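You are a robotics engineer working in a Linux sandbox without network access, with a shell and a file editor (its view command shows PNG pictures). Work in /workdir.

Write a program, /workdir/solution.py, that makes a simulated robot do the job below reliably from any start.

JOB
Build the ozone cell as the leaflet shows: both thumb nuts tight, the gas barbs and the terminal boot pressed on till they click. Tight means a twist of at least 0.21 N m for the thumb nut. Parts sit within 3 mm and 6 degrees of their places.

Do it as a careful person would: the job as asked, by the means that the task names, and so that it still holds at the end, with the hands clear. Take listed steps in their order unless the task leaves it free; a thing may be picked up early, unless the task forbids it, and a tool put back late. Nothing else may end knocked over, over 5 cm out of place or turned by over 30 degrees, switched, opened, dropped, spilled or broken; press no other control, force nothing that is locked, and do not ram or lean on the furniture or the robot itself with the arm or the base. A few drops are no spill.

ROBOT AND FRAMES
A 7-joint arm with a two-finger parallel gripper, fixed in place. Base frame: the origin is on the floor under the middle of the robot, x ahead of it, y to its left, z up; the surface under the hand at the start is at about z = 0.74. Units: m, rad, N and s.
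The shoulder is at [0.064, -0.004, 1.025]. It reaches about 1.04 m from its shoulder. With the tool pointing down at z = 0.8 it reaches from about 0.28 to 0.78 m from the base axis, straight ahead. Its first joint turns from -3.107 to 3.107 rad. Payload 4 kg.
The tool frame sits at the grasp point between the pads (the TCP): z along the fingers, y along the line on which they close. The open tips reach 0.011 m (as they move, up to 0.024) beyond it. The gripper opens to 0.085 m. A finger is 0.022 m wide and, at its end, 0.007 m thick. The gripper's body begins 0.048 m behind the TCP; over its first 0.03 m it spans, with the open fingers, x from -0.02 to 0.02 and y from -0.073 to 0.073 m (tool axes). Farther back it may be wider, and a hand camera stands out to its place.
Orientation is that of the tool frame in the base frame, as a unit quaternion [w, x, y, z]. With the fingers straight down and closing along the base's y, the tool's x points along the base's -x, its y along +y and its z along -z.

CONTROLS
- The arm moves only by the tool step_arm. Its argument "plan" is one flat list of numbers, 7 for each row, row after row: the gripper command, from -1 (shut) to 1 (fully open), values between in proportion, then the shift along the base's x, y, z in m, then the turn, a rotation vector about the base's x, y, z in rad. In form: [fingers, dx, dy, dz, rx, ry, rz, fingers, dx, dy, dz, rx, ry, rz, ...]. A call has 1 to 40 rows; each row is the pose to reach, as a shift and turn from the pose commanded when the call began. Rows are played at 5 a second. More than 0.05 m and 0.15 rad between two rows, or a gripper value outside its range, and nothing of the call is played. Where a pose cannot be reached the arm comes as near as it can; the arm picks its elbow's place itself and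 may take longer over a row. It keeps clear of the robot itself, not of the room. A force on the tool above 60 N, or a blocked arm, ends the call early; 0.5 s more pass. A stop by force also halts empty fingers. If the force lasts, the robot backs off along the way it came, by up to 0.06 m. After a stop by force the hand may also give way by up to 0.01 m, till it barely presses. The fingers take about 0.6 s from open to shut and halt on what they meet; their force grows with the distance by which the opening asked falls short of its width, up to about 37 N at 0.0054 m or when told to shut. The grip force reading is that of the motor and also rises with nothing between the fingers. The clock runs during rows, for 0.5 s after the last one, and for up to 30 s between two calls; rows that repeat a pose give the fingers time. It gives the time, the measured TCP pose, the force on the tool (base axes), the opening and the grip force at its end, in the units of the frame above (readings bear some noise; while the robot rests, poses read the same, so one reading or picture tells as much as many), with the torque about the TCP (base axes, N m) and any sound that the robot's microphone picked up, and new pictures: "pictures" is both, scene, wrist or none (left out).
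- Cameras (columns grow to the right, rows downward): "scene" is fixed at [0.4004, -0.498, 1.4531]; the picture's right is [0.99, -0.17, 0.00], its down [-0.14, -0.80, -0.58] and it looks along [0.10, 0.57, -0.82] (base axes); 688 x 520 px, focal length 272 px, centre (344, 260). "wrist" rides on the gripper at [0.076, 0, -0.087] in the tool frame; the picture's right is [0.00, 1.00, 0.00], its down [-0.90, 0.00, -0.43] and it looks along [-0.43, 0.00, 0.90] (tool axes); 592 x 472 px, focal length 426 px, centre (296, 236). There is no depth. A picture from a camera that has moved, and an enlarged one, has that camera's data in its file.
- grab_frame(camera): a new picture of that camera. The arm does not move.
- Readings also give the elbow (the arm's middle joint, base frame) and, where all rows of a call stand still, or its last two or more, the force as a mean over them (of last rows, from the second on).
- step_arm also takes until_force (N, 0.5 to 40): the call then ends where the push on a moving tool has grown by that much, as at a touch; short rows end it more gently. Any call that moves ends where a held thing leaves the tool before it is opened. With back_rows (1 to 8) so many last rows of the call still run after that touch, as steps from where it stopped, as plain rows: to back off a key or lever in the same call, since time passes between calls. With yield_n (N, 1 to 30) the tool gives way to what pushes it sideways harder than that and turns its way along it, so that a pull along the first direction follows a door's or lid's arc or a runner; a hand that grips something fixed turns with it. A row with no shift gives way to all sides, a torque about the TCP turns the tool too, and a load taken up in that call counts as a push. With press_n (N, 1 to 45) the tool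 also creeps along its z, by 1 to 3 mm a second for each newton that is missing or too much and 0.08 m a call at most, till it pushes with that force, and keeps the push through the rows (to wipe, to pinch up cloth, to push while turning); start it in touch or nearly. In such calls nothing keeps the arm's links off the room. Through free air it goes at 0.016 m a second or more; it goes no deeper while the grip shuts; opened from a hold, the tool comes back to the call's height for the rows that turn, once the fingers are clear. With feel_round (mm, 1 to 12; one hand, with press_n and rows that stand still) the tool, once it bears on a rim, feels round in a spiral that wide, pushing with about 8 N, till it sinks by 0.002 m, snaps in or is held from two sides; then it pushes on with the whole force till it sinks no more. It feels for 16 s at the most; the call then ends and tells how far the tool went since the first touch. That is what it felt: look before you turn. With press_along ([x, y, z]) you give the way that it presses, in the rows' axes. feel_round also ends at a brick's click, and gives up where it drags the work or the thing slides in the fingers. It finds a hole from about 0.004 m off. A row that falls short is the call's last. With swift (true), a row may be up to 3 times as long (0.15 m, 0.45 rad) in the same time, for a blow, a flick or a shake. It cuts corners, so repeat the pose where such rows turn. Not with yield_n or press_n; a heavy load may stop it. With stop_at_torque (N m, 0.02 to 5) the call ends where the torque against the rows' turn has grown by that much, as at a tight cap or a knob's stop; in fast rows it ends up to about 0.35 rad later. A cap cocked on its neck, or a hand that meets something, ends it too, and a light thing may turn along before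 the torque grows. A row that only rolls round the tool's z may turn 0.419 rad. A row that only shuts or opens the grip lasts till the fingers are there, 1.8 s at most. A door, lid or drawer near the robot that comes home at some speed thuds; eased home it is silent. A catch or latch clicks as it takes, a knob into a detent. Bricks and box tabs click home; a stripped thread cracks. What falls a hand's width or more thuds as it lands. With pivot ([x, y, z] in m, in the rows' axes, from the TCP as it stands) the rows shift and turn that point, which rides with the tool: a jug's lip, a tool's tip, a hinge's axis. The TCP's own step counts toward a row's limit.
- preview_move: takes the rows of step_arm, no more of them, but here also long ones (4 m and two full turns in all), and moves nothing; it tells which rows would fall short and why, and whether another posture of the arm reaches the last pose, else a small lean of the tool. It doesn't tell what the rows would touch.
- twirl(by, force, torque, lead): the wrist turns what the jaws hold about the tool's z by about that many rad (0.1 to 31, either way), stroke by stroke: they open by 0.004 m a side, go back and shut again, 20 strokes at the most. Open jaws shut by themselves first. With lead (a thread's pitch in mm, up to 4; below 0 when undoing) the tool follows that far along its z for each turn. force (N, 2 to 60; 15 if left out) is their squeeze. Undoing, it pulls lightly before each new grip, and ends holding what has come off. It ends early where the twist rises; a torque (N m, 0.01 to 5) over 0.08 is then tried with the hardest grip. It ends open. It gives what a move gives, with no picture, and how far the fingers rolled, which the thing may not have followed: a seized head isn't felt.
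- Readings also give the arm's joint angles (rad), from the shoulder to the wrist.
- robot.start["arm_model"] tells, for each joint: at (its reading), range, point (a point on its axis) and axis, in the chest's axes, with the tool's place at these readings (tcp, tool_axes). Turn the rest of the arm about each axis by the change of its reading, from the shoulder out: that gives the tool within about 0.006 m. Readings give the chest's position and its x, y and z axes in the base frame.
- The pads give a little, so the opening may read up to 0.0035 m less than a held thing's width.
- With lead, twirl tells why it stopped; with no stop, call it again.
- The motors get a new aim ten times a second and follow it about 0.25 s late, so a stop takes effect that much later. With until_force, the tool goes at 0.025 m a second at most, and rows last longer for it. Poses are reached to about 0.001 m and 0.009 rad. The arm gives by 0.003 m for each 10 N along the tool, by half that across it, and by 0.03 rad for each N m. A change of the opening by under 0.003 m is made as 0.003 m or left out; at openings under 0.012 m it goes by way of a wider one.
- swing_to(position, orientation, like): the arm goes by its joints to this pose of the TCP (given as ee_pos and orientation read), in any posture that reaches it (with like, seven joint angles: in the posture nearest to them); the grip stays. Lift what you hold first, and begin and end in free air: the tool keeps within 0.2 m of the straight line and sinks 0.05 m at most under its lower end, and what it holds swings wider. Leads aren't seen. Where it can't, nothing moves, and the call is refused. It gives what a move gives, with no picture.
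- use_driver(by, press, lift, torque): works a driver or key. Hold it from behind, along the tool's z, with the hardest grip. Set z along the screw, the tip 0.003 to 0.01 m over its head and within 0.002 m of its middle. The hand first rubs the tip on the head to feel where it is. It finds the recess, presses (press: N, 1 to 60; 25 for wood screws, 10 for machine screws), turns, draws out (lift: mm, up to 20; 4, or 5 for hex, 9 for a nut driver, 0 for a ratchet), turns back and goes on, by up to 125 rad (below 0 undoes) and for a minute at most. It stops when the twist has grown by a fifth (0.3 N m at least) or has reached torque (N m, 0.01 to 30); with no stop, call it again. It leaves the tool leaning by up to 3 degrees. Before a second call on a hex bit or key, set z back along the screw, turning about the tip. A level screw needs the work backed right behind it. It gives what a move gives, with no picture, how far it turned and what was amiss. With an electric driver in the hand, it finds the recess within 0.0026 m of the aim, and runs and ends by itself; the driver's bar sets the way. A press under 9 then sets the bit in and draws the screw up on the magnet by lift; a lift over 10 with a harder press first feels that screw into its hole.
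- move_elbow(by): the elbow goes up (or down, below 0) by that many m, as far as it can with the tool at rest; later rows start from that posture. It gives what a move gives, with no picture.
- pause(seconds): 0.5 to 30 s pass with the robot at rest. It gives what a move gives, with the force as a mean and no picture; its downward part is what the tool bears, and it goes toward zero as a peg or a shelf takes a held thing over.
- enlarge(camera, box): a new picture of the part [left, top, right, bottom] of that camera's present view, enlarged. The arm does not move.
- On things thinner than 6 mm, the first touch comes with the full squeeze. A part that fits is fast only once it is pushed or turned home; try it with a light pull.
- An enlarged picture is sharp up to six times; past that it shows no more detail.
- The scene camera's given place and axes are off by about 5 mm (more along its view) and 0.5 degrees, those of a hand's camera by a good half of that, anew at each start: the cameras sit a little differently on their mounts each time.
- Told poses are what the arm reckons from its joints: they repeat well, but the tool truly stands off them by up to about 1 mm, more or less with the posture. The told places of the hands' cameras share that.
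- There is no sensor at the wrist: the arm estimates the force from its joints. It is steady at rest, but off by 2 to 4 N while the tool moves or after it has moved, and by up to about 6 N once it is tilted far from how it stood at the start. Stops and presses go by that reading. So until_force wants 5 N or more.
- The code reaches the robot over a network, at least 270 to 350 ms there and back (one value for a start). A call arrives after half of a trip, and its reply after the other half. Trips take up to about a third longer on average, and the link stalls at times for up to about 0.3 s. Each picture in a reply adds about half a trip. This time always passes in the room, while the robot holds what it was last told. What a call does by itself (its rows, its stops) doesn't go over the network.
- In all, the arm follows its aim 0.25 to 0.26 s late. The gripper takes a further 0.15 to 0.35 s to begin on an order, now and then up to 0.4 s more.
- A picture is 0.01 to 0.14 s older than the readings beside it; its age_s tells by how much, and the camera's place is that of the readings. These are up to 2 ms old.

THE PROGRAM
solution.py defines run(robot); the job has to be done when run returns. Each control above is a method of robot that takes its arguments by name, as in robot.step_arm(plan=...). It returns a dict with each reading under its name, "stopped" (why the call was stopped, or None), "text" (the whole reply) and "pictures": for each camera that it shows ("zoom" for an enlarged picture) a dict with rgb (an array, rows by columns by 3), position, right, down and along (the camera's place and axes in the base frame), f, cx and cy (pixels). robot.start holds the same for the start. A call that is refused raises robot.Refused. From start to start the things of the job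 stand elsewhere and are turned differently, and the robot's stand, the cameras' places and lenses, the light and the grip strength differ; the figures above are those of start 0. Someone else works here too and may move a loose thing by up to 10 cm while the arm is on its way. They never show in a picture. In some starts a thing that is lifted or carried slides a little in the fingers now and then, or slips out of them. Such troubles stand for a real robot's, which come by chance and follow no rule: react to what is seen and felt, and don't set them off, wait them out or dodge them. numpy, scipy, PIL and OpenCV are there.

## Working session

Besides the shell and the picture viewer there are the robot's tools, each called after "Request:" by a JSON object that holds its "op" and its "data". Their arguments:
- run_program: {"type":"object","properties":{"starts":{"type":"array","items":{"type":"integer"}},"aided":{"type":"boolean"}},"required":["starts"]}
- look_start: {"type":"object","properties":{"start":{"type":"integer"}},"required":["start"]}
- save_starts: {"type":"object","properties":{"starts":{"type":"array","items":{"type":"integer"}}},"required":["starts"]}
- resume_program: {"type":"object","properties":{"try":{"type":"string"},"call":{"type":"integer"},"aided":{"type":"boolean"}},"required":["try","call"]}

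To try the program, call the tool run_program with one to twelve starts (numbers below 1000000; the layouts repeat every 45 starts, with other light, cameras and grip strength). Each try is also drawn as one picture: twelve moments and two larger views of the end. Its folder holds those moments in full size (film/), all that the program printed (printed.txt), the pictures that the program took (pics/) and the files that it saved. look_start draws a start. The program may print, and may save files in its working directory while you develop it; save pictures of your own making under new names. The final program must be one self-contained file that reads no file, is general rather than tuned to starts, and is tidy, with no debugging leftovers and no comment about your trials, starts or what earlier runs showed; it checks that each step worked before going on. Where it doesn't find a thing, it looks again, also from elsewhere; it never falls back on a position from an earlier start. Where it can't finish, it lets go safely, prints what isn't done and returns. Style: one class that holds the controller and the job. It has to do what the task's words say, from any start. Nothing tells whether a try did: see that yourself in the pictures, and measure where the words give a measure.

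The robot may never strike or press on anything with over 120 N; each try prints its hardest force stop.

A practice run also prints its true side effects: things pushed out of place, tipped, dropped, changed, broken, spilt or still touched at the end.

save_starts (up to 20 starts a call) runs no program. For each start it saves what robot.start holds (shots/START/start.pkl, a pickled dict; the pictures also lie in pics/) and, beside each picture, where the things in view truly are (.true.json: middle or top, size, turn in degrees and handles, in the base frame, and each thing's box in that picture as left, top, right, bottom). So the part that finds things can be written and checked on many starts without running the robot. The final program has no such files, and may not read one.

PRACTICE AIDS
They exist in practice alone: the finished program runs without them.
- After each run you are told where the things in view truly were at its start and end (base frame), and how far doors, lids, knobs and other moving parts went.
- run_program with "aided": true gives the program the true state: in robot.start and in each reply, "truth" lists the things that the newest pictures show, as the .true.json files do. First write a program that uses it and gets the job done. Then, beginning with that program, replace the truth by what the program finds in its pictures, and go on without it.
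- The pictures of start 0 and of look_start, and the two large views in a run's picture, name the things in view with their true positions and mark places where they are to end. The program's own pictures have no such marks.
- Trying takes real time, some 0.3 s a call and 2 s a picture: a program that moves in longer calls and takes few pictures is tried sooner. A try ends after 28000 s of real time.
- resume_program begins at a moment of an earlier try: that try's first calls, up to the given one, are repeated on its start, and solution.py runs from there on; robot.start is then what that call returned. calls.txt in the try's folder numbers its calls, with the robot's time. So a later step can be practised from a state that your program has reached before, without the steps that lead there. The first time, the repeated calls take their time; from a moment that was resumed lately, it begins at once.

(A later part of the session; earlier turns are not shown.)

```bash
cd /workdir && cat src/40_find.py
```

```text
    # ------------------------------------------------------------------ finding things on the mat

    def segment(self, view, screens):
        """Sets the view's colours relative to the mat, and its masks of the mat and of what known things hide."""
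        logs = np.log(cv2.GaussianBlur(view.rgb.astype(np.float32), (0, 0), 0.8) + 8)
        tint = logs[..., [0, 2, 1]] - logs[..., 1:2] * np.float32([1, 1, 0])
        red, blue = tint[..., 0], tint[..., 1]
        green = (red < -0.1) & (red + blue < -0.17) & (blue > red - 0.12) & (blue < 0.05)
        view.tint = tint - (np.median(tint[green], axis=0) if green.mean() > 0.02 else np.float32([-0.22, -0.16, 5]))
        red, blue = view.tint[..., 0], view.tint[..., 1]
        covered = sum(self.silhouette(view, *one) for one in [*view.screens, *screens])
        view.hidden = cv2.dilate(covered, np.ones((11, 11))) > 0
        view.mat = (0.8 * red + 0.6 * blue < 0.125) & (np.abs(0.6 * red - 0.8 * blue) < 0.13) & ~view.hidden

    @staticmethod
    def blobs(view):
        """The contours of patches that aren't mat, as a whole and split up by their colours."""
        red, blue, light = np.moveaxis(view.tint, 2, 0)
        other = ~view.mat & ~view.hidden
        grey = other & (red < 0.36) & (blue > red - 0.27)
        masks = (other, other & ~grey, other & (red > 0.62), grey, grey & (light < -0.35), grey & (light > -0.1),
                 cv2.morphologyEx(grey.astype(np.uint8), cv2.MORPH_OPEN, np.ones((17, 17))))
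        for mask in masks:
            mask = cv2.morphologyEx(mask.astype(np.uint8), cv2.MORPH_CLOSE, np.ones((3, 3)))
            contours, family = cv2.findContours(mask, cv2.RETR_CCOMP, cv2.CHAIN_APPROX_NONE)
            yield from (one for k, one in enumerate(contours) if family[0, k, 3] < 0 and cv2.contourArea(one) > 60)

    @staticmethod
    def thing(kind, rest, stand):
        """A thing at rest: its stand is the frame under its middle, its range how far off it was seen from."""
        return SimpleNamespace(kind=kind, rest=rest, stand=stand, pose=stand @ RESTS[kind, rest][0],
                               score=0.0, range=1.0)

    def rests(self, kinds):
        """The ways in which things of some kinds may rest."""
        return [key for key in RESTS if key[0] in kinds and (key not in TUMBLED or key[0] in self.astray)]

    def on_mat(self, points, margin=0.015):
        """Whether points lie over the free mat, with a margin to its end."""
        return self.inland[cells(points)] > margin

    def guesses(self, view, contour, kinds, least):
        """The things whose colour and silhouette suit a patch."""
        left, top, wide, high = cv2.boundingRect(contour)
        corner, size = (left - wide // 2, top - high // 2), (2 * high, 2 * wide)
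        patch = cv2.drawContours(np.zeros(size, np.uint8), [contour - corner], 0, 1, -1)
        v, u = np.add(np.nonzero(patch), np.array(corner)[::-1, None])
        colour = np.median(view.tint[v, u][~view.mat[v, u]], axis=0)
        for kind, rest in self.rests(kinds):
            model, (resting, fold) = SHAPES[kind], RESTS[kind, rest]
            if np.any(colour < COLOURS[kind][0]) or np.any(colour > COLOURS[kind][1]):
                continue
            bulk = model.hulls[len(model.cones) if len(model.boxes) else -1]
            height = TABLE + carry(resting, bulk).mean(0)[2]
            _, sides, slant = cv2.minAreaRect(np.float32(self.on_level(view, contour[:, 0], height)[:, :2] / MM))
            if not 0.4 < np.hypot(*sides) * MM / (2 * model.radius) < 1.7:
                continue
            aim, tried = self.on_level(view, (u.mean(), v.mean()), height), []
            apart = 10 if (kind, rest) == ('fan', 'upright') or (kind, rest) in TUMBLED else 90
            for yaw in [0] if fold == ROUND else np.radians(slant + np.arange(0, 360 / fold, apart)):
                stand = pose((*aim[:2], TABLE), (0, 0, yaw))
                for _ in range(3):
                    guess = self.thing(kind, rest, stand)
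                    drawn = self.silhouette(view, model, guess.pose, corner, size)
                    mass = cv2.moments(drawn)
                    middle = np.array([mass['m10'], mass['m01']]) / max(mass['m00'], 1) + corner
                    stand = pose(aim - self.on_level(view, middle, height)) @ stand
                guess.score = (drawn & patch).sum() / (drawn | patch).sum() + MIRRORED.get(kind, 0)
                tried.append(guess)
            tried.sort(key=lambda one: -one.score)
            yield from (one for one in tried[:2] if one.score > max(least, tried[0].score - 0.15))

    def settle(self, view, thing):
        """The thing, fitted to the view as it rests, with a score for how well it fits."""
        model, (resting, fold) = SHAPES[thing.kind], RESTS[thing.kind, thing.rest]
        spread = (0.004, 0.004, 0.0005, 0, 0, 0 if fold == ROUND else 0.1)
        away = np.linalg.norm(self.camera(view)[:3, 3] - thing.pose[:3, 3])
        where, support = (self.seek(view, model, thing.pose, spread) if away < 0.4 and fold < ROUND
                          else self.fit([view], model, thing.pose, spread))
        fitted = self.thing(thing.kind, thing.rest, where @ np.linalg.inv(resting))
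        fitted.score, fitted.range = support + thing.score, away
        return fitted

    def overlap(self, one, other):
        """Whether two things can't both be there."""
        if gap(one.stand, other.stand) > SHAPES[one.kind].radius + SHAPES[other.kind].radius:
            return False
        return gap(one.stand, other.stand) < 0.012 or any(
            self.distance(SHAPES[a.kind], a.pose, carry(b.pose, SKINS[b.kind])).min() < -0.0035
            for a, b in ((one, other), (other, one)))

    def spot(self, view, screens=(), kinds=(*PARTS, 'block')):
        """The things that a view shows on the mat."""
        self.segment(view, screens)
        whole = np.pad(~view.hidden[3:-3, 3:-3], 3)
        guesses = [one for contour in self.blobs(view) for one in self.guesses(view, contour, kinds, 0.62)
                   if one.kind != 'barb' or whole[contour[:, 0, 1], contour[:, 0, 0]].all()]
        tried, fits = [], []
        for guess in sorted(guesses, key=lambda one: -one.score):
            if any((guess.kind, guess.rest) == (one.kind, one.rest) and np.abs(guess.pose - one.pose).max() < 0.1
                   and gap(guess.stand, one.stand) < 0.003 for one in tried):
                continue
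            if (guess.kind, guess.rest) in TUMBLED and not self.on_mat(guess.stand[:3, 3]):
                continue
            tried.append(guess)
            inside = self.silhouette(view, SHAPES[guess.kind], guess.pose)
            border = cv2.dilate(inside, np.ones((11, 11))) > cv2.dilate(inside, np.ones((5, 5)))
            in_view = np.sum(border & ~view.hidden)
            if in_view > 0.5 * border.sum() and view.mat[border].sum() > 0.5 * in_view:
                fits.append(self.settle(view, guess))
        found = []
        for one in sorted(fits, key=lambda one: -one.score):
            if one.score > 1.4 - MIRRORED.get(one.kind, 0) and not any(self.overlap(one, other) for other in found):
                found.append(one)
        return found

    def level_under(self, point, without=None):
        """The height of the mat, or of a low thing on it, at a place."""
        points = self.obstacles(without)
        under = (np.linalg.norm(points[:, :2] - point[:2], axis=1) < 0.004) & (points[:, 2] < TABLE + 0.026)
        return points[under, 2].max(initial=TABLE)

    def make_out(self, view, thing):
        """A thing that may lie on or lean against others, as its edges and colour show it near a guess; else None."""
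        model, (resting, fold) = SHAPES[thing.kind], RESTS[thing.kind, thing.rest]
        screens, yaw = self.assembly() + self.load(), 0 if fold == ROUND else 0.12
        level = pose((*thing.stand[:2, 3], self.level_under(thing.stand[:3, 3], thing)),
                     (0, 0, np.arctan2(*thing.stand[1::-1, 0]))) @ resting
        flat = self.seek(view, model, level, (0.003, 0.003, 0.0003, 0, 0, yaw), screens=screens)
        leaning = self.seek(view, model, thing.pose, (0.003, 0.003, 0.005, 0.2, 0.2, yaw), screens=screens)
        where, support = leaning if leaning[1] > flat[1] + 0.12 else flat
        shown, whole = (len(self.outline(view, model, where, some)[0]) for some in (screens + view.screens, ()))
        coloured = cv2.inRange(view.tint, *COLOURS[thing.kind])[self.silhouette(view, model, where) > 0]
        points = carry(where, SKINS[thing.kind])
        sunk = min(points[:, 2].min() - TABLE, *(self.distance(*one, points).min() for one in self.assembly()))
        if support < (0.62 if np.mean(coloured > 0) > 0.3 else 0.8) or shown < 0.55 * whole or sunk < -0.004:
            return None
        found = self.thing(thing.kind, thing.rest, where @ np.linalg.inv(resting))
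        found.score, found.range = support + 0.6, np.linalg.norm(self.camera(view)[:3, 3] - where[:3, 3])
        return found

    def scan(self, view, kind):
        """Searches a view from above for the edges of an unknown part that doesn't lie free on the mat."""
        def stand(pixel, top, yaw):
            return pose((*self.on_level(view, pixel, top)[:2], TABLE + 0.01), (0, 0, yaw))

        coloured = cv2.blur(cv2.inRange(view.tint, *COLOURS[kind]), (25, 25)) > 25
        pixels = np.argwhere(coloured[::3, ::3])[:, ::-1] * 3
        ground = self.on_level(view, pixels, TABLE + 0.02)
        unknown = self.on_mat(ground)
        for old in self.things:
            if old.kind in PARTS:
                unknown &= np.linalg.norm(ground[:, :2] - old.stand[:2, 3], axis=1) > SHAPES[old.kind].radius
        pixels, peaks = pixels[unknown], []
        if not len(pixels):
            return []
        for _, rest in self.rests([kind]):
            resting, fold = RESTS[kind, rest]
            top = TABLE + 0.01 + carry(resting, SHAPES[kind].corners)[:, 2].max()
            for yaw in np.arange(0, 2 * np.pi / fold, 0.27):
                where = stand(view.centre, top, yaw) @ resting
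                edges, normals = self.normals(view, where, *self.outline(view, SHAPES[kind], where))
                few = slice(None, None, 1 + len(edges) // 70)
                merit = self.edge_merit(view, pixels[:, None] + edges[few] - view.centre, normals[few], 2)
                for _ in range(6):
                    best = pixels[merit.argmax()]
                    peaks.append((merit.max(), self.thing(kind, rest, stand(best, top, yaw))))
                    merit[np.abs(pixels - best).max(1) < 12] = 0
        found = [self.make_out(view, guess) for _, guess in sorted(peaks, key=first)[-8:]]
        found = [one for one in found if one and self.on_mat(one.stand[:3, 3])
                 and not any(self.overlap(one, old) for old in self.things)]
        for one in found:
            one.score -= 0.1 * sum(gap(one.stand, mirage) < 0.02 for mirage in self.mirages)
        return found
```

```bash
cd /workdir && cat src/50_arm.py src/60_world.py
```

```text
    # ------------------------------------------------------------------ the arm

    def note(self, reply):
        """Takes the readings from a reply of the robot."""
        turn = Rotation.from_quat(np.roll(reply['orientation'], -1)).as_rotvec()
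        self.tool = self.drift @ pose(reply['ee_pos'], turn)
        self.width = reply['gripper_width']
        self.clicks += any(sound in str(reply.get('heard')) for sound in ('snap', 'click'))
        self.reply = reply

    def holds(self):
        """Whether the fingers bear on the part that they should hold."""
        return abs(self.width - self.held.width) < 0.006 and self.reply['grip_force'] > 1.5

    @staticmethod
    def wrist_offset(tool):
        """Where the wrist is at a pose of the tool, seen from the shoulder."""
        return tool[:3, 3] - HAND * tool[:3, 2] - SHOULDER

    def joints_for(self, tool, like=np.zeros(7), wary=0.0):
        """The joint angles that reach a pose with the elbow up.

        The wrist is bent the way that is nearest to a posture, and if wary, the way that keeps off its limits."""
        wrist = self.wrist_offset(tool)
        far = np.linalg.norm(wrist)
        shoulder = np.arccos(np.clip((UPPER_ARM ** 2 + far ** 2 - FOREARM ** 2) / (2 * UPPER_ARM * far), -1, 1))
        elbow = np.arccos(np.clip((far ** 2 - UPPER_ARM ** 2 - FOREARM ** 2) / (2 * UPPER_ARM * FOREARM), -1, 1))
        bearing, slope = np.arctan2(wrist[1], wrist[0]), np.arccos(wrist[2] / far) - shoulder
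        hand = (spin(bearing) @ pitch(slope + elbow)).T @ tool
        twist, bend = np.arctan2(hand[1, 2], hand[0, 2]), np.arccos(np.clip(hand[2, 2], -1, 1))
        roll = np.arctan2(hand[2, 1], hand[2, 0])
        postures = [np.array([bearing, slope, 0, elbow, wrapped(flip - twist), sign * bend, wrapped(roll + flip)])
                    for sign, flip in ((1, 0), (-1, np.pi))]
        return min(postures, key=lambda joints: np.abs(joints - like)[4:] @ (1.2, 0.5, 1)
                   + wary * max(0.0, np.abs(joints[[4, 6]]).max() - 2.7))

    @staticmethod
    def tool_at(joints):
        """The tool's pose at some joint angles."""
        shoulder = pose(SHOULDER) @ spin(joints[0]) @ pitch(joints[1]) @ spin(-joints[2])
        wrist = lifted(pitch(joints[3]), UPPER_ARM) @ lifted(spin(-joints[4]), FOREARM) @ pitch(joints[5])
        return shoulder @ wrist @ lifted(spin(np.pi - joints[6]), HAND)

    def slack(self, tool, like=np.zeros(7)):
        """How far the arm is from its limits and from a stretched elbow or wrist at a pose, in rad."""
        joints = self.joints_for(tool, like)
        return min(np.min(JOINT_LIMITS - np.abs(joints)), joints[3] - 0.2, abs(joints[5]) - 0.1)

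    @staticmethod
    def rows(start, end, stride):
        """Poses on the straight way between two poses, the end included."""
        shift, turn = end[:3, 3] - start[:3, 3], turn_between(start, end)
        count = max(1, int(np.ceil(max(np.linalg.norm(shift) / stride, np.linalg.norm(turn) / 0.14))))
        return [pose(start[:3, 3] + share * shift, share * turn) @ pose(-start[:3, 3]) @ start
                for share in np.arange(1, count + 1) / count]

    def move(self, *goals, grip=None, stride=0.04, **options):
        """Goes straight from goal to goal; returns why the arm stopped short, or None."""
        self.grip = self.grip if grip is None else min(grip, OPEN)
        rows = [row for start, end in zip((self.aim, *goals), goals) for row in self.rows(start, end, stride)]
        while rows:
            plan = []
            while rows and len(plan) < 7 * 40 and angle_between(self.aim, rows[0]) < 2.8:
                row = rows.pop(0)
                plan += [2 * self.grip / OPEN - 1, *(row[:3, 3] - self.aim[:3, 3]), *turn_between(self.aim, row)]
            self.note(self.robot.step_arm(plan=[float(value) for value in plan], **options))
            if self.reply['stopped']:
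                self.aim = self.tool
                return self.reply['stopped']
            self.aim = row
        return None

    def obstacles(self, without=None):
        """Points on all known things."""
        known = [(one.kind, one.pose) for one in self.things if one is not without]
        known += [(one.kind, self.cell @ one.place) for one in self.built]
        return np.vstack([self.snags] + [carry(where, SKINS[kind]) for kind, where in known])

    def room(self, model, where, points):
        """How near a model comes to some points, up to 0.02 m."""
        local = (points - where[:3, 3]) @ where[:3, :3]
        near = np.all((local > model.corners.min(0) - 0.02) & (local < model.corners.max(0) + 0.02), axis=1)
        return float(self.distance(model, np.eye(4), local[near]).min(initial=0.02))

    def clearances(self, tool, opening, points, load=None):
        """The room round the fingers with their load, round the rest of the hand, and above the clutter."""
        front = [(fingers(opening), tool)] + ([(SHAPES[load.kind], tool @ load.pose)] if load else [])
        tips = np.vstack([carry(where, model.corners) for model, where in front])
        outside = np.vstack([tips, carry(tool, BODY_SKIN)])
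        heights, under = self.clutter[cells(outside)], points[points[:, 2] > tips[:, 2].min() - 0.001]
        return np.array([min(self.room(*one, under) for one in front),
                         min(self.room(model, tool, points) for model in (BODY, CAMERA)),
                         (outside[:, 2] - TABLE - heights)[heights > 0].min(initial=0.02)])

    def passage(self, tool, points):
        """The clearances of the hand on its way, and its height above all that may stand on the mat unnoticed."""
        opening = self.held.width + PLAY if self.held else self.grip
        ends = [carry(tool, fingers(opening).corners), carry(tool, BODY_SKIN)]
        ends += [carry(tool @ self.held.pose, SHAPES[self.held.kind].corners)] if self.held else []
        return np.r_[self.clearances(tool, opening, points, self.held), np.vstack(ends)[:, 2].min() - TABLE - 0.075]

    def raised(self, tool, level, radius):
        """A pose brought up to a level, and drawn in toward the shoulder to a radius and to within reach."""
        far, bearing = polar(tool[:3, 3])
        tool = pose(around(min(far, radius), bearing, max(level, tool[2, 3])) - tool[:3, 3]) @ tool
        wrist = self.wrist_offset(tool)
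        excess = max(0.0, 1 - np.sqrt(0.715 ** 2 - min(wrist[2], 0.65) ** 2) / np.hypot(*wrist[:2]))
        return pose((*(-excess * wrist[:2]), 0)) @ tool

    def route(self, goal):
        """The lowest clear way to a pose: the poses on the way out, the postures of a swing, the poses back in."""
        points, now = self.obstacles(), np.array(self.reply['joint angles'])
        then, top = self.joints_for(goal, now, wary=50), max(self.aim[2, 3], goal[2, 3])
        enough = np.min([np.full(4, 0.017), self.passage(self.aim, points), self.passage(goal, points)], axis=0) - 0.002
        detours = [(top + rise, 0.66) for rise in np.arange(-1, 6) * 0.03]
        detours += [(level, radius) for radius in (0.56, 0.46) for level in (1.0, 1.08, 1.16, 1.24)]
        ways = []
        for detour in (None, *detours):
            out, back = ([tool] + [self.raised(tool, detour[0], radius) for radius in (1.0, detour[1])] if detour
                         else [tool] for tool in (self.aim, goal))
            start, end = self.joints_for(out[-1], now), self.joints_for(back[-1], then)
            postures = np.linspace(start, end, 3 + int(np.max(np.abs(end - start) / JOINT_STRIDES)))
            straight = [(row, like) for legs, like in ((out, now), (back, then))
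                        for leg in zip(legs, legs[1:]) for row in self.rows(*leg, 0.03)]
            rooms = [self.passage(tool, points) - enough
                     for tool in (*(row for row, _ in straight), *map(self.tool_at, postures))]
            cramped = min((self.slack(*one) for one in straight), default=0.0)
            ways.append((min(np.min(rooms), 0.05 * (cramped + 0.1)), out[1:], postures, back[::-1]))
            if ways[-1][0] >= 0:
                break
        return max(ways, key=first)[1:]

    def travel(self, goal, grip=None):
        """Goes to a pose in free air; gives up on the way only when its load has slipped out."""
        if grip is not None and grip != self.grip:
            self.move(self.aim, grip=grip)
        for _ in range(3):
            out, postures, (end, *back) = self.route(goal)
            stop = self.move(*out) or self.swing(postures, end) or self.move(*back)
            if not stop or (self.held and not self.holds()):
                return
        raise RuntimeError(f'the arm cannot go its way ({stop})')

    def swing(self, postures, goal):
        """Goes through postures by the joints, in as many swings as it takes to keep to them."""
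        tools = [self.tool_at(joints) for joints in postures]
        places = np.array([tool[:3, 3] for tool in tools])
        bulge = np.linalg.norm(places - np.linspace(places[0], places[-1], len(places)), axis=1).max()
        if np.abs(postures[-1] - self.reply['joint angles']).max() < 0.15:
            return self.move(goal)
        if len(postures) < 5 or (bulge < 0.15 and places[:, 2].min() > places[[0, -1], 2].min() - 0.03):
            try:
                orientation = np.roll(Rotation.from_matrix(goal[:3, :3]).as_quat(), 1)
                self.note(self.robot.swing_to(position=(goal - self.drift)[:3, 3].tolist(),
                                              orientation=orientation.tolist(), like=postures[-1].tolist()))
                self.aim = self.tool if self.reply['stopped'] else goal
                return self.reply['stopped']
            except self.robot.Refused:
                if len(postures) < 5:
                    return self.move(*tools[1:-1], goal)
        half = len(postures) // 2
        return self.swing(postures[:half + 1], tools[half]) or self.swing(postures[half:], goal)

    # ------------------------------------------------------------------ keeping track of the things

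    def assembly(self, cell=None):
        """The models of the base and the parts on it, with their poses."""
        return [(SHAPES[one.kind], (self.cell if cell is None else cell) @ one.place) for one in self.built]

    def known(self, kind):
        """The known things of a kind, the most certain first."""
        return sorted((one for one in self.things if one.kind == kind), key=self.belief, reverse=True)

    def forget(self, *gone):
        self.things = [one for one in self.things if not any(one is other for other in gone)]

    @staticmethod
    def belief(thing):
        """How far a sighting is to be trusted: the better it fits and the nearer it was seen, the more."""
        return thing.score - 0.5 * thing.range

    def observe(self, view, wanted=None):
        """Forgets the things that a view shows to be gone and adds those it shows; returns the latter.

        Where a new and a known thing can't both be there, one of the wanted kind is believed more readily."""
        found = self.spot(view, self.assembly() + self.load())
        for old in list(self.things):
            inside = self.silhouette(view, SHAPES[old.kind], old.pose)
            pixel = self.project(view, old.stand[:3, 3])
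            filled = np.sum(~view.mat & (cv2.dilate(inside, np.ones((7, 7))) > 0))
            if np.all((pixel > 10) & (pixel < np.array(view.rgb.shape[1::-1]) - 10)) and filled < 0.25 * inside.sum():
                self.forget(old)
        for new in found:
            rivals = [old for old in self.things if self.overlap(new, old)]
            favour = 0.3 if new.kind == wanted else 0
            if all(self.belief(new) + (0.15 if new.kind == old.kind else favour) > self.belief(old) for old in rivals):
                self.forget(*rivals)
                self.things.append(new)
        return found

    def load(self):
        """The model of the held part with its pose, if there is one."""
        return [(SHAPES[self.held.kind], self.tool @ self.held.pose)] if self.held else []

    def look_down(self, radius, bearing, height):
        """A view straight down from a place of the camera."""
        tool = hand_pose((0, 0, 0), bearing, 0.44)
        self.travel(pose(around(radius, bearing, height) - (tool @ self.on_hand)[:3, 3]) @ tool,
                    None if self.held else OPEN)
        return self.look()

    def survey(self):
        """Finds the cell's base, calibrates the camera on it, and finds everything else."""
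        views = []
        for radius, bearings in ((0.57, np.linspace(1, -1, 7)), (0.42, np.linspace(-1, 1, 7))):
            views += [self.look_down(radius, bearing, 1.35) for bearing in bearings]
            bases = [one for view in views for one in self.spot(view, kinds=('base',)) if one.score > 1.4]
            if bases:
                break
        else:
            raise RuntimeError('the base of the cell is not to be seen')
        self.cell = max(bases, key=lambda one: one.score).pose
        close = self.calibrate()
        self.built = [SimpleNamespace(kind='base', place=np.eye(4))]
        for view in views + close:
            self.observe(view)
        self.map_clutter(views)

    def calibrate(self):
        """Fits the base and the camera's mount to views from four sides; returns the views."""
        views, spread = [], (0.004, 0.004, 0.0003, 0.001, 0.001, 0.03)
        for height, way in ((0.98, 1), (1.01, -1)):
            bearing = polar(self.cell[:3, 3])[1]
            for heading in way * np.array([-2.36, -0.79, 0.79, 2.36]):
                self.travel(hand_pose((*self.cell[:2, 3], height), bearing + heading, 0), OPEN)
                views.append(self.look())
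            self.mount = np.eye(4)
            self.cell = pose((0, 0, TABLE - self.cell[2, 3])) @ self.cell
            for reach in (14, 8, 4, 2.5):
                self.cell, support = self.fit(views, SHAPES['base'], self.cell, spread, reach=reach, calibrate=True)
            if support > 0.6:
                self.on_hand[:3, 3] = np.mean([(np.linalg.inv(view.tool) @ view.told)[:3, 3] for view in views], axis=0)
                return views
        raise RuntimeError('the base of the cell does not look as it should')

    def map_clutter(self, views):
        """Takes the far places where no view shows the mat or a known thing for rising obstacles."""
        ground = np.moveaxis(around(*np.meshgrid(RADII, BEARINGS, indexing='ij'), TABLE), 0, -1)
        free = np.zeros(self.clutter.shape, bool)
        for view in views:
            mask = view.mat.astype(np.uint8)
            for model, where in self.assembly() + [(SHAPES[one.kind], one.pose) for one in self.things]:
                mask |= cv2.dilate(self.silhouette(view, model, where), np.ones((9, 9)))
            mask = cv2.morphologyEx(mask, cv2.MORPH_OPEN, np.ones((5, 5)))
            free |= cv2.remap(mask, self.project(view, ground).astype(np.float32), None, cv2.INTER_NEAREST) > 0
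        closed = cv2.morphologyEx(np.uint8(free), cv2.MORPH_CLOSE, np.ones((3, 3)))
        self.inland = cv2.distanceTransform(np.pad(closed[1:-1, 1:-1], 1), cv2.DIST_L2, 3) * (RADII[1] - RADII[0])
        taken = cv2.morphologyEx(np.uint8(~free & (RADII[:, None] > 0.64)), cv2.MORPH_OPEN, np.ones((4, 3)))
        heights = np.zeros(taken.shape, np.float32)
        for row in range(1, len(RADII)):
            heights[row] = taken[row] * np.clip(heights[row - 1] + 1.6 * (RADII[1] - RADII[0]), 0.05, 0.3)
        self.clutter = cv2.dilate(heights, np.ones((1, 5)))

    @staticmethod
    def lookouts(near):
        """Three places of the camera from which to look at what lies near a pose."""
        radius, bearing = polar(near[:3, 3])
        return [(np.clip(radius + out, 0.38, 0.68), bearing + aside, 1.2)
                for out, aside in ((0, 0), (-0.08, 0.2), (0.06, -0.2))]

    def search(self, kind, near=None):
        """Looks for one more part of a kind near a pose and the cell and, where none is known, all over the mat."""
        self.astray.add(kind)
        count = len(self.known(kind))
        centres = [self.cell] if near is None else [near, self.cell]
        places = [place for some in zip(*map(self.lookouts, centres)) for place in some]
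        if not count:
            for radius, height, start, views in ((0.57, 1.35, 1.05, 7), (0.64, 1.18, -1.05, 9), (0.42, 1.18, 1.05, 7)):
                places += [(radius, bearing, height) for bearing in np.linspace(start, -start, views)]
        hints = []
        for place in places:
            view = self.look_down(*place)
            self.observe(view, kind)
            if len(self.known(kind)) > count:
                return
            hints = sorted(hints + self.scan(view, kind), key=lambda one: one.score)[-1:]
            if hints and hints[0].score > 1.4:
                break
        self.things += [one for one in hints if one.score > 1.22 or not self.known(kind)]
        if not self.known(kind):
            raise RuntimeError(f'no {kind} is to be seen')

    def find_cell(self):
        """Finds the cell's base again, in case it has been moved."""
        radius, bearing = polar(self.cell[:3, 3])
        for out, aside in ((-0.06, 0), (0, 0), (-0.06, 0.2), (-0.06, -0.2), (0.04, 0.15), (0.04, -0.15)):
            view = self.look_down(np.clip(radius + out, 0.4, 0.64), bearing + aside, 1.3)
            self.segment(view, self.load())
            guesses = [one.pose for contour in self.blobs(view) for one in self.guesses(view, contour, ('base',), 0.45)]
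            fits = []
            for where in [self.cell, *guesses]:
                for spread in (0.008, 0.001):
                    screens = self.assembly(where)[1:] + self.load()
                    where, support = self.seek(view, SHAPES['base'], where, np.array([1, 1, 0, 0, 0, 10]) * spread,
                                               screens=screens)
                fits.append((support, where))
            support, where = max(fits, key=first)
            if support > 0.55:
                self.cell = where
                self.observe(view)
                return
        raise RuntimeError('the base of the cell is not to be seen')
```

```bash
cd /workdir && cat src/70_plan.py src/80_job.py
```

```text
    # ------------------------------------------------------------------ choosing how to hold a part

    @staticmethod
    def lie(thing, frame):
        """A thing's pose in a frame: of those that look the same, the one whose top points most along x."""
        resting, fold = RESTS[thing.kind, thing.rest]
        turns = np.linspace(0, 2 * np.pi, fold, endpoint=False) if thing.rest == 'lying' else [0]
        poses = [np.linalg.inv(frame) @ thing.stand @ spin(turn) @ resting for turn in turns]
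        return max(poses, key=lambda where: where[0, 2])

    def grasps(self, thing, lean, for_cell):
        """The tool's poses for taking a thing at a lean, each with the thing's width between the pads.

        For the cell, a part is held by its upper end and must be fit to be stood up with the camera above it."""
        handling, fold = PARTS[thing.kind], RESTS[thing.kind, thing.rest][1]
        hand, upright = hand_pose((0, 0, 0), 0, lean), thing.rest == 'upright'
        for turn in np.linspace(0, 2 * np.pi, max(fold, 4), endpoint=False):
            stand = thing.stand @ spin(turn)
            lie = self.lie(thing, stand)
            length, width, height = np.ptp(carry(lie, SHAPES[thing.kind].corners), axis=0)
            crosswise = abs(lie[1, 2]) > 0.5 or abs(width - handling.width) > 0.008
            if width + PLAY > OPEN or (for_cell and crosswise):
                continue
            if for_cell or (fold == ROUND and upright):
                width = handling.width
            low, high, bearing = fingertip(hand, width)
            level = (handling.cover if upright else max(0.0016, height / 2 - 0.013)) - low[2]
            if stand[2, 2] > 0.999:
                level += max(0.0, TABLE - stand[2, 3])
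            if not for_cell or upright:
                offsets = (0,) if for_cell or fold == ROUND else (0, 1, -1)
                shifts = [offset * max(0.007, length / 4) - bearing[0] for offset in offsets]
            elif hand[:3, 2] @ lie[:3, 2] < 0.01 and hand[:3, 0] @ lie[:3, 2] > 0:
                shifts = [lie[0, 3] + handling.cover - min(low[0], high[0])]
            else:
                shifts = []
            yield from ((stand @ pose((shift, 0, level)) @ hand, width) for shift in shifts)

    def effort(self, tool, hover, width, points):
        """How awkward it is to work at a pose that is reached from a hover; infinite where it can't be done."""
        way = [lifted(tool, height) for height in np.arange(0, hover[2, 3] - tool[2, 3], 0.025)] + [hover]
        like, slack, rooms = self.joints_for(hover), np.inf, np.full(3, 0.02)
        body, tips = (carry(tool, some)[:, 2].min() - TABLE for some in (BODY_SKIN, fingers(width).corners))
        for on_way in way:
            slack = min(slack, self.slack(on_way, like))
            if slack < 0.05 or body < 0.012 or tips < 0.001:
                return np.inf
        for on_way in way:
            rooms = np.minimum(rooms, self.clearances(on_way, width + PLAY, points) - (0, 0.005, 0))
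            if min(rooms[:2]) < 0.0005:
                return np.inf
        return max(0.0, 0.08 / slack - 0.3) + np.sum((0.008 / rooms[:2] - 0.7).clip(0)) + max(0.0, -150 * rooms[2])

    def easiest(self, options, width, points):
        """Of some options (cost, tool, hover, result): the least cost with the effort added, and its result."""
        best = (np.inf, None)
        for cost, tool, hover, result in sorted(options, key=first):
            if cost < best[0]:
                best = min(best, (cost + self.effort(tool, hover, width, points), result), key=first)
        return best

    @staticmethod
    def hover_over(tool, step):
        """The pose from which a step's part and its seat can be seen, before the tool sets it there."""
        back = unit(np.cross(tool[:3, 1], (0, 0, 1))) * (0.03 if step.kind != 'fan' else 0)
        return pose(back + (0, 0, step.clear + 0.02 - step.height)) @ tool

    def release_pose(self, tool, step):
        """Where a part is let go: a seal once it is on the rod, a ring as low as there is room, else at its place."""
        if step.kind == 'seal':
            return lifted(tool, step.bite - 0.02 - step.height)
        if step.kind in RINGS:
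            rod = carry(self.cell, [(0, 0, z) for z in np.arange(0.02, 0.1521, 0.004)])
            for height in np.arange(0, 0.1, 0.004):
                if min(self.room(model, lifted(tool, height), rod) for model in (BODY, CAMERA)) > 0.013:
                    return lifted(tool, height)
        return tool

    def placing(self, held, step, points):
        """The least effort for setting a held part into the cell, and the goal for it."""
        fold, options = RESTS.get((held.kind, 'upright'), (None, ROUND))[1], []
        for turn in np.linspace(0, 2 * np.pi, fold, endpoint=False):
            goal = self.cell @ step.place @ spin(turn)
            tool = goal @ np.linalg.inv(held.pose)
            options.append((0.25 * abs(self.joints_for(tool)[6]), self.release_pose(tool, step),
                            self.hover_over(tool, step), goal))
        return self.easiest(options, held.width, points)

    def tamping(self, step, goal, rise):
        """The tool's pose with the fingertips on a part that is home, and how far above that pose it has to stop."""
        opening, points = PARTS[step.kind].tamp, self.obstacles()
        top = goal[:3, 3] + (0, 0, SHAPES[step.kind].corners[:, 2].max())
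        hands = [goal @ hand_pose((0, 0, 0), heading, lean) for lean in LEANS if lean >= 0
                 for heading in np.linspace(0, 2 * np.pi, 4 if step.kind in ('head', 'fan') else 36, endpoint=False)]
        tools = [pose(top - fingertip(hand, opening)[2]) @ hand for hand in hands]
        costs = [2 * np.arccos(-tool[2, 2].clip(-1, 1)) + 0.3 * angle_between(self.aim, tool) for tool in tools]
        for short in np.arange(0, max(rise, MM), 0.015):
            effort, tool = self.easiest([(cost, lifted(tool, short), self.hover_over(tool, step), tool)
                                         for cost, tool in zip(costs, tools)], opening, points)
            if effort < np.inf:
                return tool, short
        raise RuntimeError(f'there is no room to press the {step.kind} home')

    def parkings(self, held, rest, points):
        """The options for putting a held part down where it is easy to take, the cheapest first."""
        resting, options = RESTS[held.kind, rest][0], []
        rolls = np.arctan2(*held.pose[1, :2]) + np.array([0, np.pi]) if held.rest != rest else [0]
        hand = min((resting @ spin(roll) @ np.linalg.inv(held.pose) for roll in rolls), key=lambda tool: tool[2, 2])
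        hand = lifted(hand, max(0.0, 0.0015 - fingertip(hand, held.width)[0][2]))
        for radius in (0.48, 0.42, 0.54, 0.6, 0.36):
            for bearing in np.arange(-0.9, 0.91, 0.1):
                spot = around(radius, bearing, TABLE)
                space = np.linalg.norm(points[::7, :2] - spot[:2], axis=1).min() - SHAPES[held.kind].radius
                if space < 0.02 or not self.on_mat(spot, 0.05):
                    continue
                cost = 30 * max(0.0, 0.07 - space) + gap(pose(spot), held.origin[1].stand) + 3 * abs(radius - 0.48)
                for turn in np.arange(-3, 5) * np.pi / 4:
                    parked = self.thing(held.kind, rest, pose(spot, (0, 0, bearing + np.pi + turn)))
                    tool = parked.stand @ hand
                    options.append((cost + 0.5 * abs(turn) * (rest == 'lying') + 0.1 * abs(self.joints_for(tool)[6]),
                                    tool, lifted(tool, HOVER), (tool, parked)))
        return sorted(options, key=first)[:160]

    def hold(self, thing, tool, width):
        """A thing as the fingers hold it once they have shut on it at a pose."""
        where = self.lie(thing, tool)
        where[1, 3] -= carry(where, SHAPES[thing.kind].middle)[1]
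        return SimpleNamespace(kind=thing.kind, pose=where, width=width, rest=thing.rest, origin=(tool, thing))

    def plan(self, thing, step, may_shift=True):
        """The best way to take a thing: for a step's place in the cell or to turn it up for that, else to shift it.

        The plan's rest is how the thing is put down, None for the cell. Where room is short, the fingers come
        down a little to one side."""
        points, best = self.obstacles(thing), SimpleNamespace(effort=np.inf)
        onward = {'inverted': 'lying', 'lying': None if thing.kind in CLICKING else 'upright'}.get(thing.rest)
        uses = [(onward, thing.rest != 'inverted', 0)] if step else []
        uses += [(thing.rest, for_cell, 8 if onward else 6) for for_cell in (False, True)] * may_shift
        for aside, (rest, for_cell, detour), lean in product((0, 0.003, -0.003), uses, LEANS):
            cost = detour + 3 * abs(lean) + 1000 * abs(aside)
            grasps = self.grasps(thing, lean, for_cell) if cost < best.effort else ()
            grasps = [(tool @ pose((0, aside, 0)), width) for tool, width in grasps]
            options = [(cost + 0.15 * angle_between(self.aim, tool) + 0.1 * abs(self.joints_for(tool)[6])
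                        + 20 * gap(tool, thing.stand) * (rest == thing.rest)
                        + self.effort(tool, lifted(tool, HOVER), width, points), tool, width) for tool, width in grasps]
            for effort, tool, width in sorted(options, key=first)[:2]:
                if effort < best.effort:
                    held = self.hold(thing, tool, width)
                    more, goal = (self.easiest(self.parkings(held, rest, points), width, points) if rest
                                  else self.placing(held, step, points))
                    if effort + more < best.effort:
                        best = SimpleNamespace(effort=effort + more, tool=tool, width=width, goal=goal, rest=rest)
        return best

    # ------------------------------------------------------------------ taking a part

    def fetch(self, step):
        """Takes a part so that it can be set into the cell; returns the goal for it."""
        for attempt in range(24):
            if not self.known(step.kind):
                self.search(step.kind)
            things = sorted(self.known(step.kind), key=lambda one: gap(one.stand, self.cell) > 0.11)
            for thing, use in [(one, step) for one in things] + [(one, None) for one in self.neighbours(things[0])]:
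                plan = self.plan(thing, use)
                if plan.effort < np.inf:
                    break
            else:
                self.snags = self.snags[:0]
                if attempt % 2 and polar(things[0].stand[:3, 3])[0] > 0.7:
                    self.rake(things[0])
                self.observe(self.look_down(*self.lookouts(things[attempt % len(things)].stand)[attempt % 3]))
                continue
            self.travel(lifted(plan.tool, HOVER), plan.width + PLAY)
            seen = self.confirm(thing)
            if len(self.known(step.kind)) < len(things):
                self.search(step.kind, thing.stand)
            elif seen:
                plan = self.plan(seen, use)
                if plan.effort < np.inf and self.take(seen, plan.tool, plan.width):
                    if plan.rest is None:
                        return plan.goal
                    self.park(plan.rest, use)
        raise RuntimeError(f'the {step.kind} could not be taken')

    def neighbours(self, thing):
        """The parts that may be in the way of taking a thing, the nearest first."""
        points = carry(thing.pose, SKINS[thing.kind])
        others = [(self.distance(SHAPES[one.kind], one.pose, points).min(), one) for one in self.things
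                  if one.kind in PARTS and one is not thing]
        return [one for distance, one in sorted(others, key=first) if distance < 0.04]

    def rake(self, thing):
        """Hooks the shut fingers behind the nearer end of a thing that lies too far out, and draws that end in."""
        ends = carry(thing.stand, [(side * SHAPES[thing.kind].radius, 0, 0) for side in (-0.6, 0.6)])
        radius, bearing = min(map(polar, ends))
        options = []
        for lean, beyond in product(LEANS, np.arange(0.015, 0.08, 0.005)):
            hand = hand_pose((0, 0, 0), bearing, lean)
            start, end = (pose(around(radius + beyond - stroke, bearing, TABLE + 0.004) - fingertip(hand, 0)[0]) @ hand
                          for stroke in (0, 0.05))
            options.append((3 * abs(lean) + 50 * beyond, start, lifted(start, HOVER), (start, end)))
        _, stroke = self.easiest(options, 0, self.obstacles())
        if stroke is not None:
            self.travel(lifted(stroke[0], HOVER), 0)
            if not self.move(lifted(stroke[0], 0.03), stride=0.025):
                self.move(*stroke, until_force=8)
            self.move(lifted(self.aim, HOVER))
            self.forget(thing)

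    def confirm(self, thing):
        """Looks whether a thing is still about where it was, and at its neighbours; returns it as it is seen now."""
        self.forget(thing)
        view = self.look()
        found = self.observe(view)
        seen = [one for one in found if one.kind == thing.kind and gap(one.stand, thing.stand) < 0.025]
        place, thing = thing.stand, seen[0] if seen else self.make_out(view, thing)
        if thing is None:
            self.mirages.append(place)
            return None
        self.forget(*(one for one in self.things if self.overlap(one, thing)))
        for other in self.things:
            if other.range > 0.4 and self.distance(SHAPES[other.kind], other.pose, thing.stand[None, :3, 3])[0] < 0.06:
                fitted = self.settle(view, other)
                if fitted.score - other.score > 0.6:
                    other.pose, other.stand = fitted.pose, fitted.stand
        self.things.append(thing)
        return thing

    def take(self, thing, tool, width):
        """Comes down on a thing, grips it and lifts it; returns whether it came along."""
        if angle_between(self.aim, tool) > 0.2 or abs(self.grip - width - PLAY) > 0.002:
            self.travel(lifted(tool, HOVER), width + PLAY)
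        top = carry(thing.pose, SHAPES[thing.kind].corners)[:, 2].max(initial=TABLE + 0.025)
        above = lifted(tool, top + 0.005 - fingertip(tool, self.grip)[0][2])
        if self.move(lifted(tool, 0.07), above, stride=0.025) or self.move(tool, until_force=8):
            ends = [(0, side * (self.grip / 2 + 0.006), tip_reach(self.grip)) for side in (-1, 1)]
            self.snags = np.vstack([self.snags, carry(self.tool, ends)])
        else:
            if self.move(tool, grip=width - 0.004 if thing.kind == 'seal' else 0) or self.width > width + 0.002:
                self.move(tool, tool)
            self.held = self.hold(thing, self.tool, width)
            if self.holds():
                self.move(lifted(tool, 0.02), lifted(tool, HOVER), stride=0.025)
            if self.holds():
                self.forget(thing)
                self.snags, self.mirages = self.snags[:0], []
                return True
            self.astray.add(thing.kind)
            self.let_go(width)
        self.move(lifted(tool, HOVER))
        return False

    def let_go(self, width):
        """Opens the fingers just enough to clear a part."""
        self.held = None
        self.move(self.aim, grip=max(width + PLAY, self.width + 0.006))

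    def park(self, rest, step=None):
        """Puts the held part down on the mat: so that it can then be taken for a step, or else back where it was."""
        held, points = self.held, self.obstacles()
        options, choices = self.parkings(held, rest, points), []
        while len(choices) < 20 and not any(effort < 6 for effort, _ in choices):
            _, choice = self.easiest(options, held.width, points)
            if choice is None:
                break
            options = [option for option in options if option[-1] is not choice]
            choices.append((self.plan(choice[1], step, may_shift=False).effort if step else 0, choice))
        tool, parked = min(choices, key=first)[1] if choices else held.origin
        self.travel(lifted(tool, HOVER))
        if not self.holds():
            self.recover()
            return
        if not self.move(lifted(tool, 0.012), stride=0.025):
            self.move(tool, until_force=6)
        self.things.append(parked)
        self.let_go(held.width)
        self.move(lifted(tool, HOVER))

    def recover(self):
        """Looks for the part that has slipped out of the fingers."""
        held = self.held
        self.let_go(held.width)
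        self.search(held.kind, self.tool)
```

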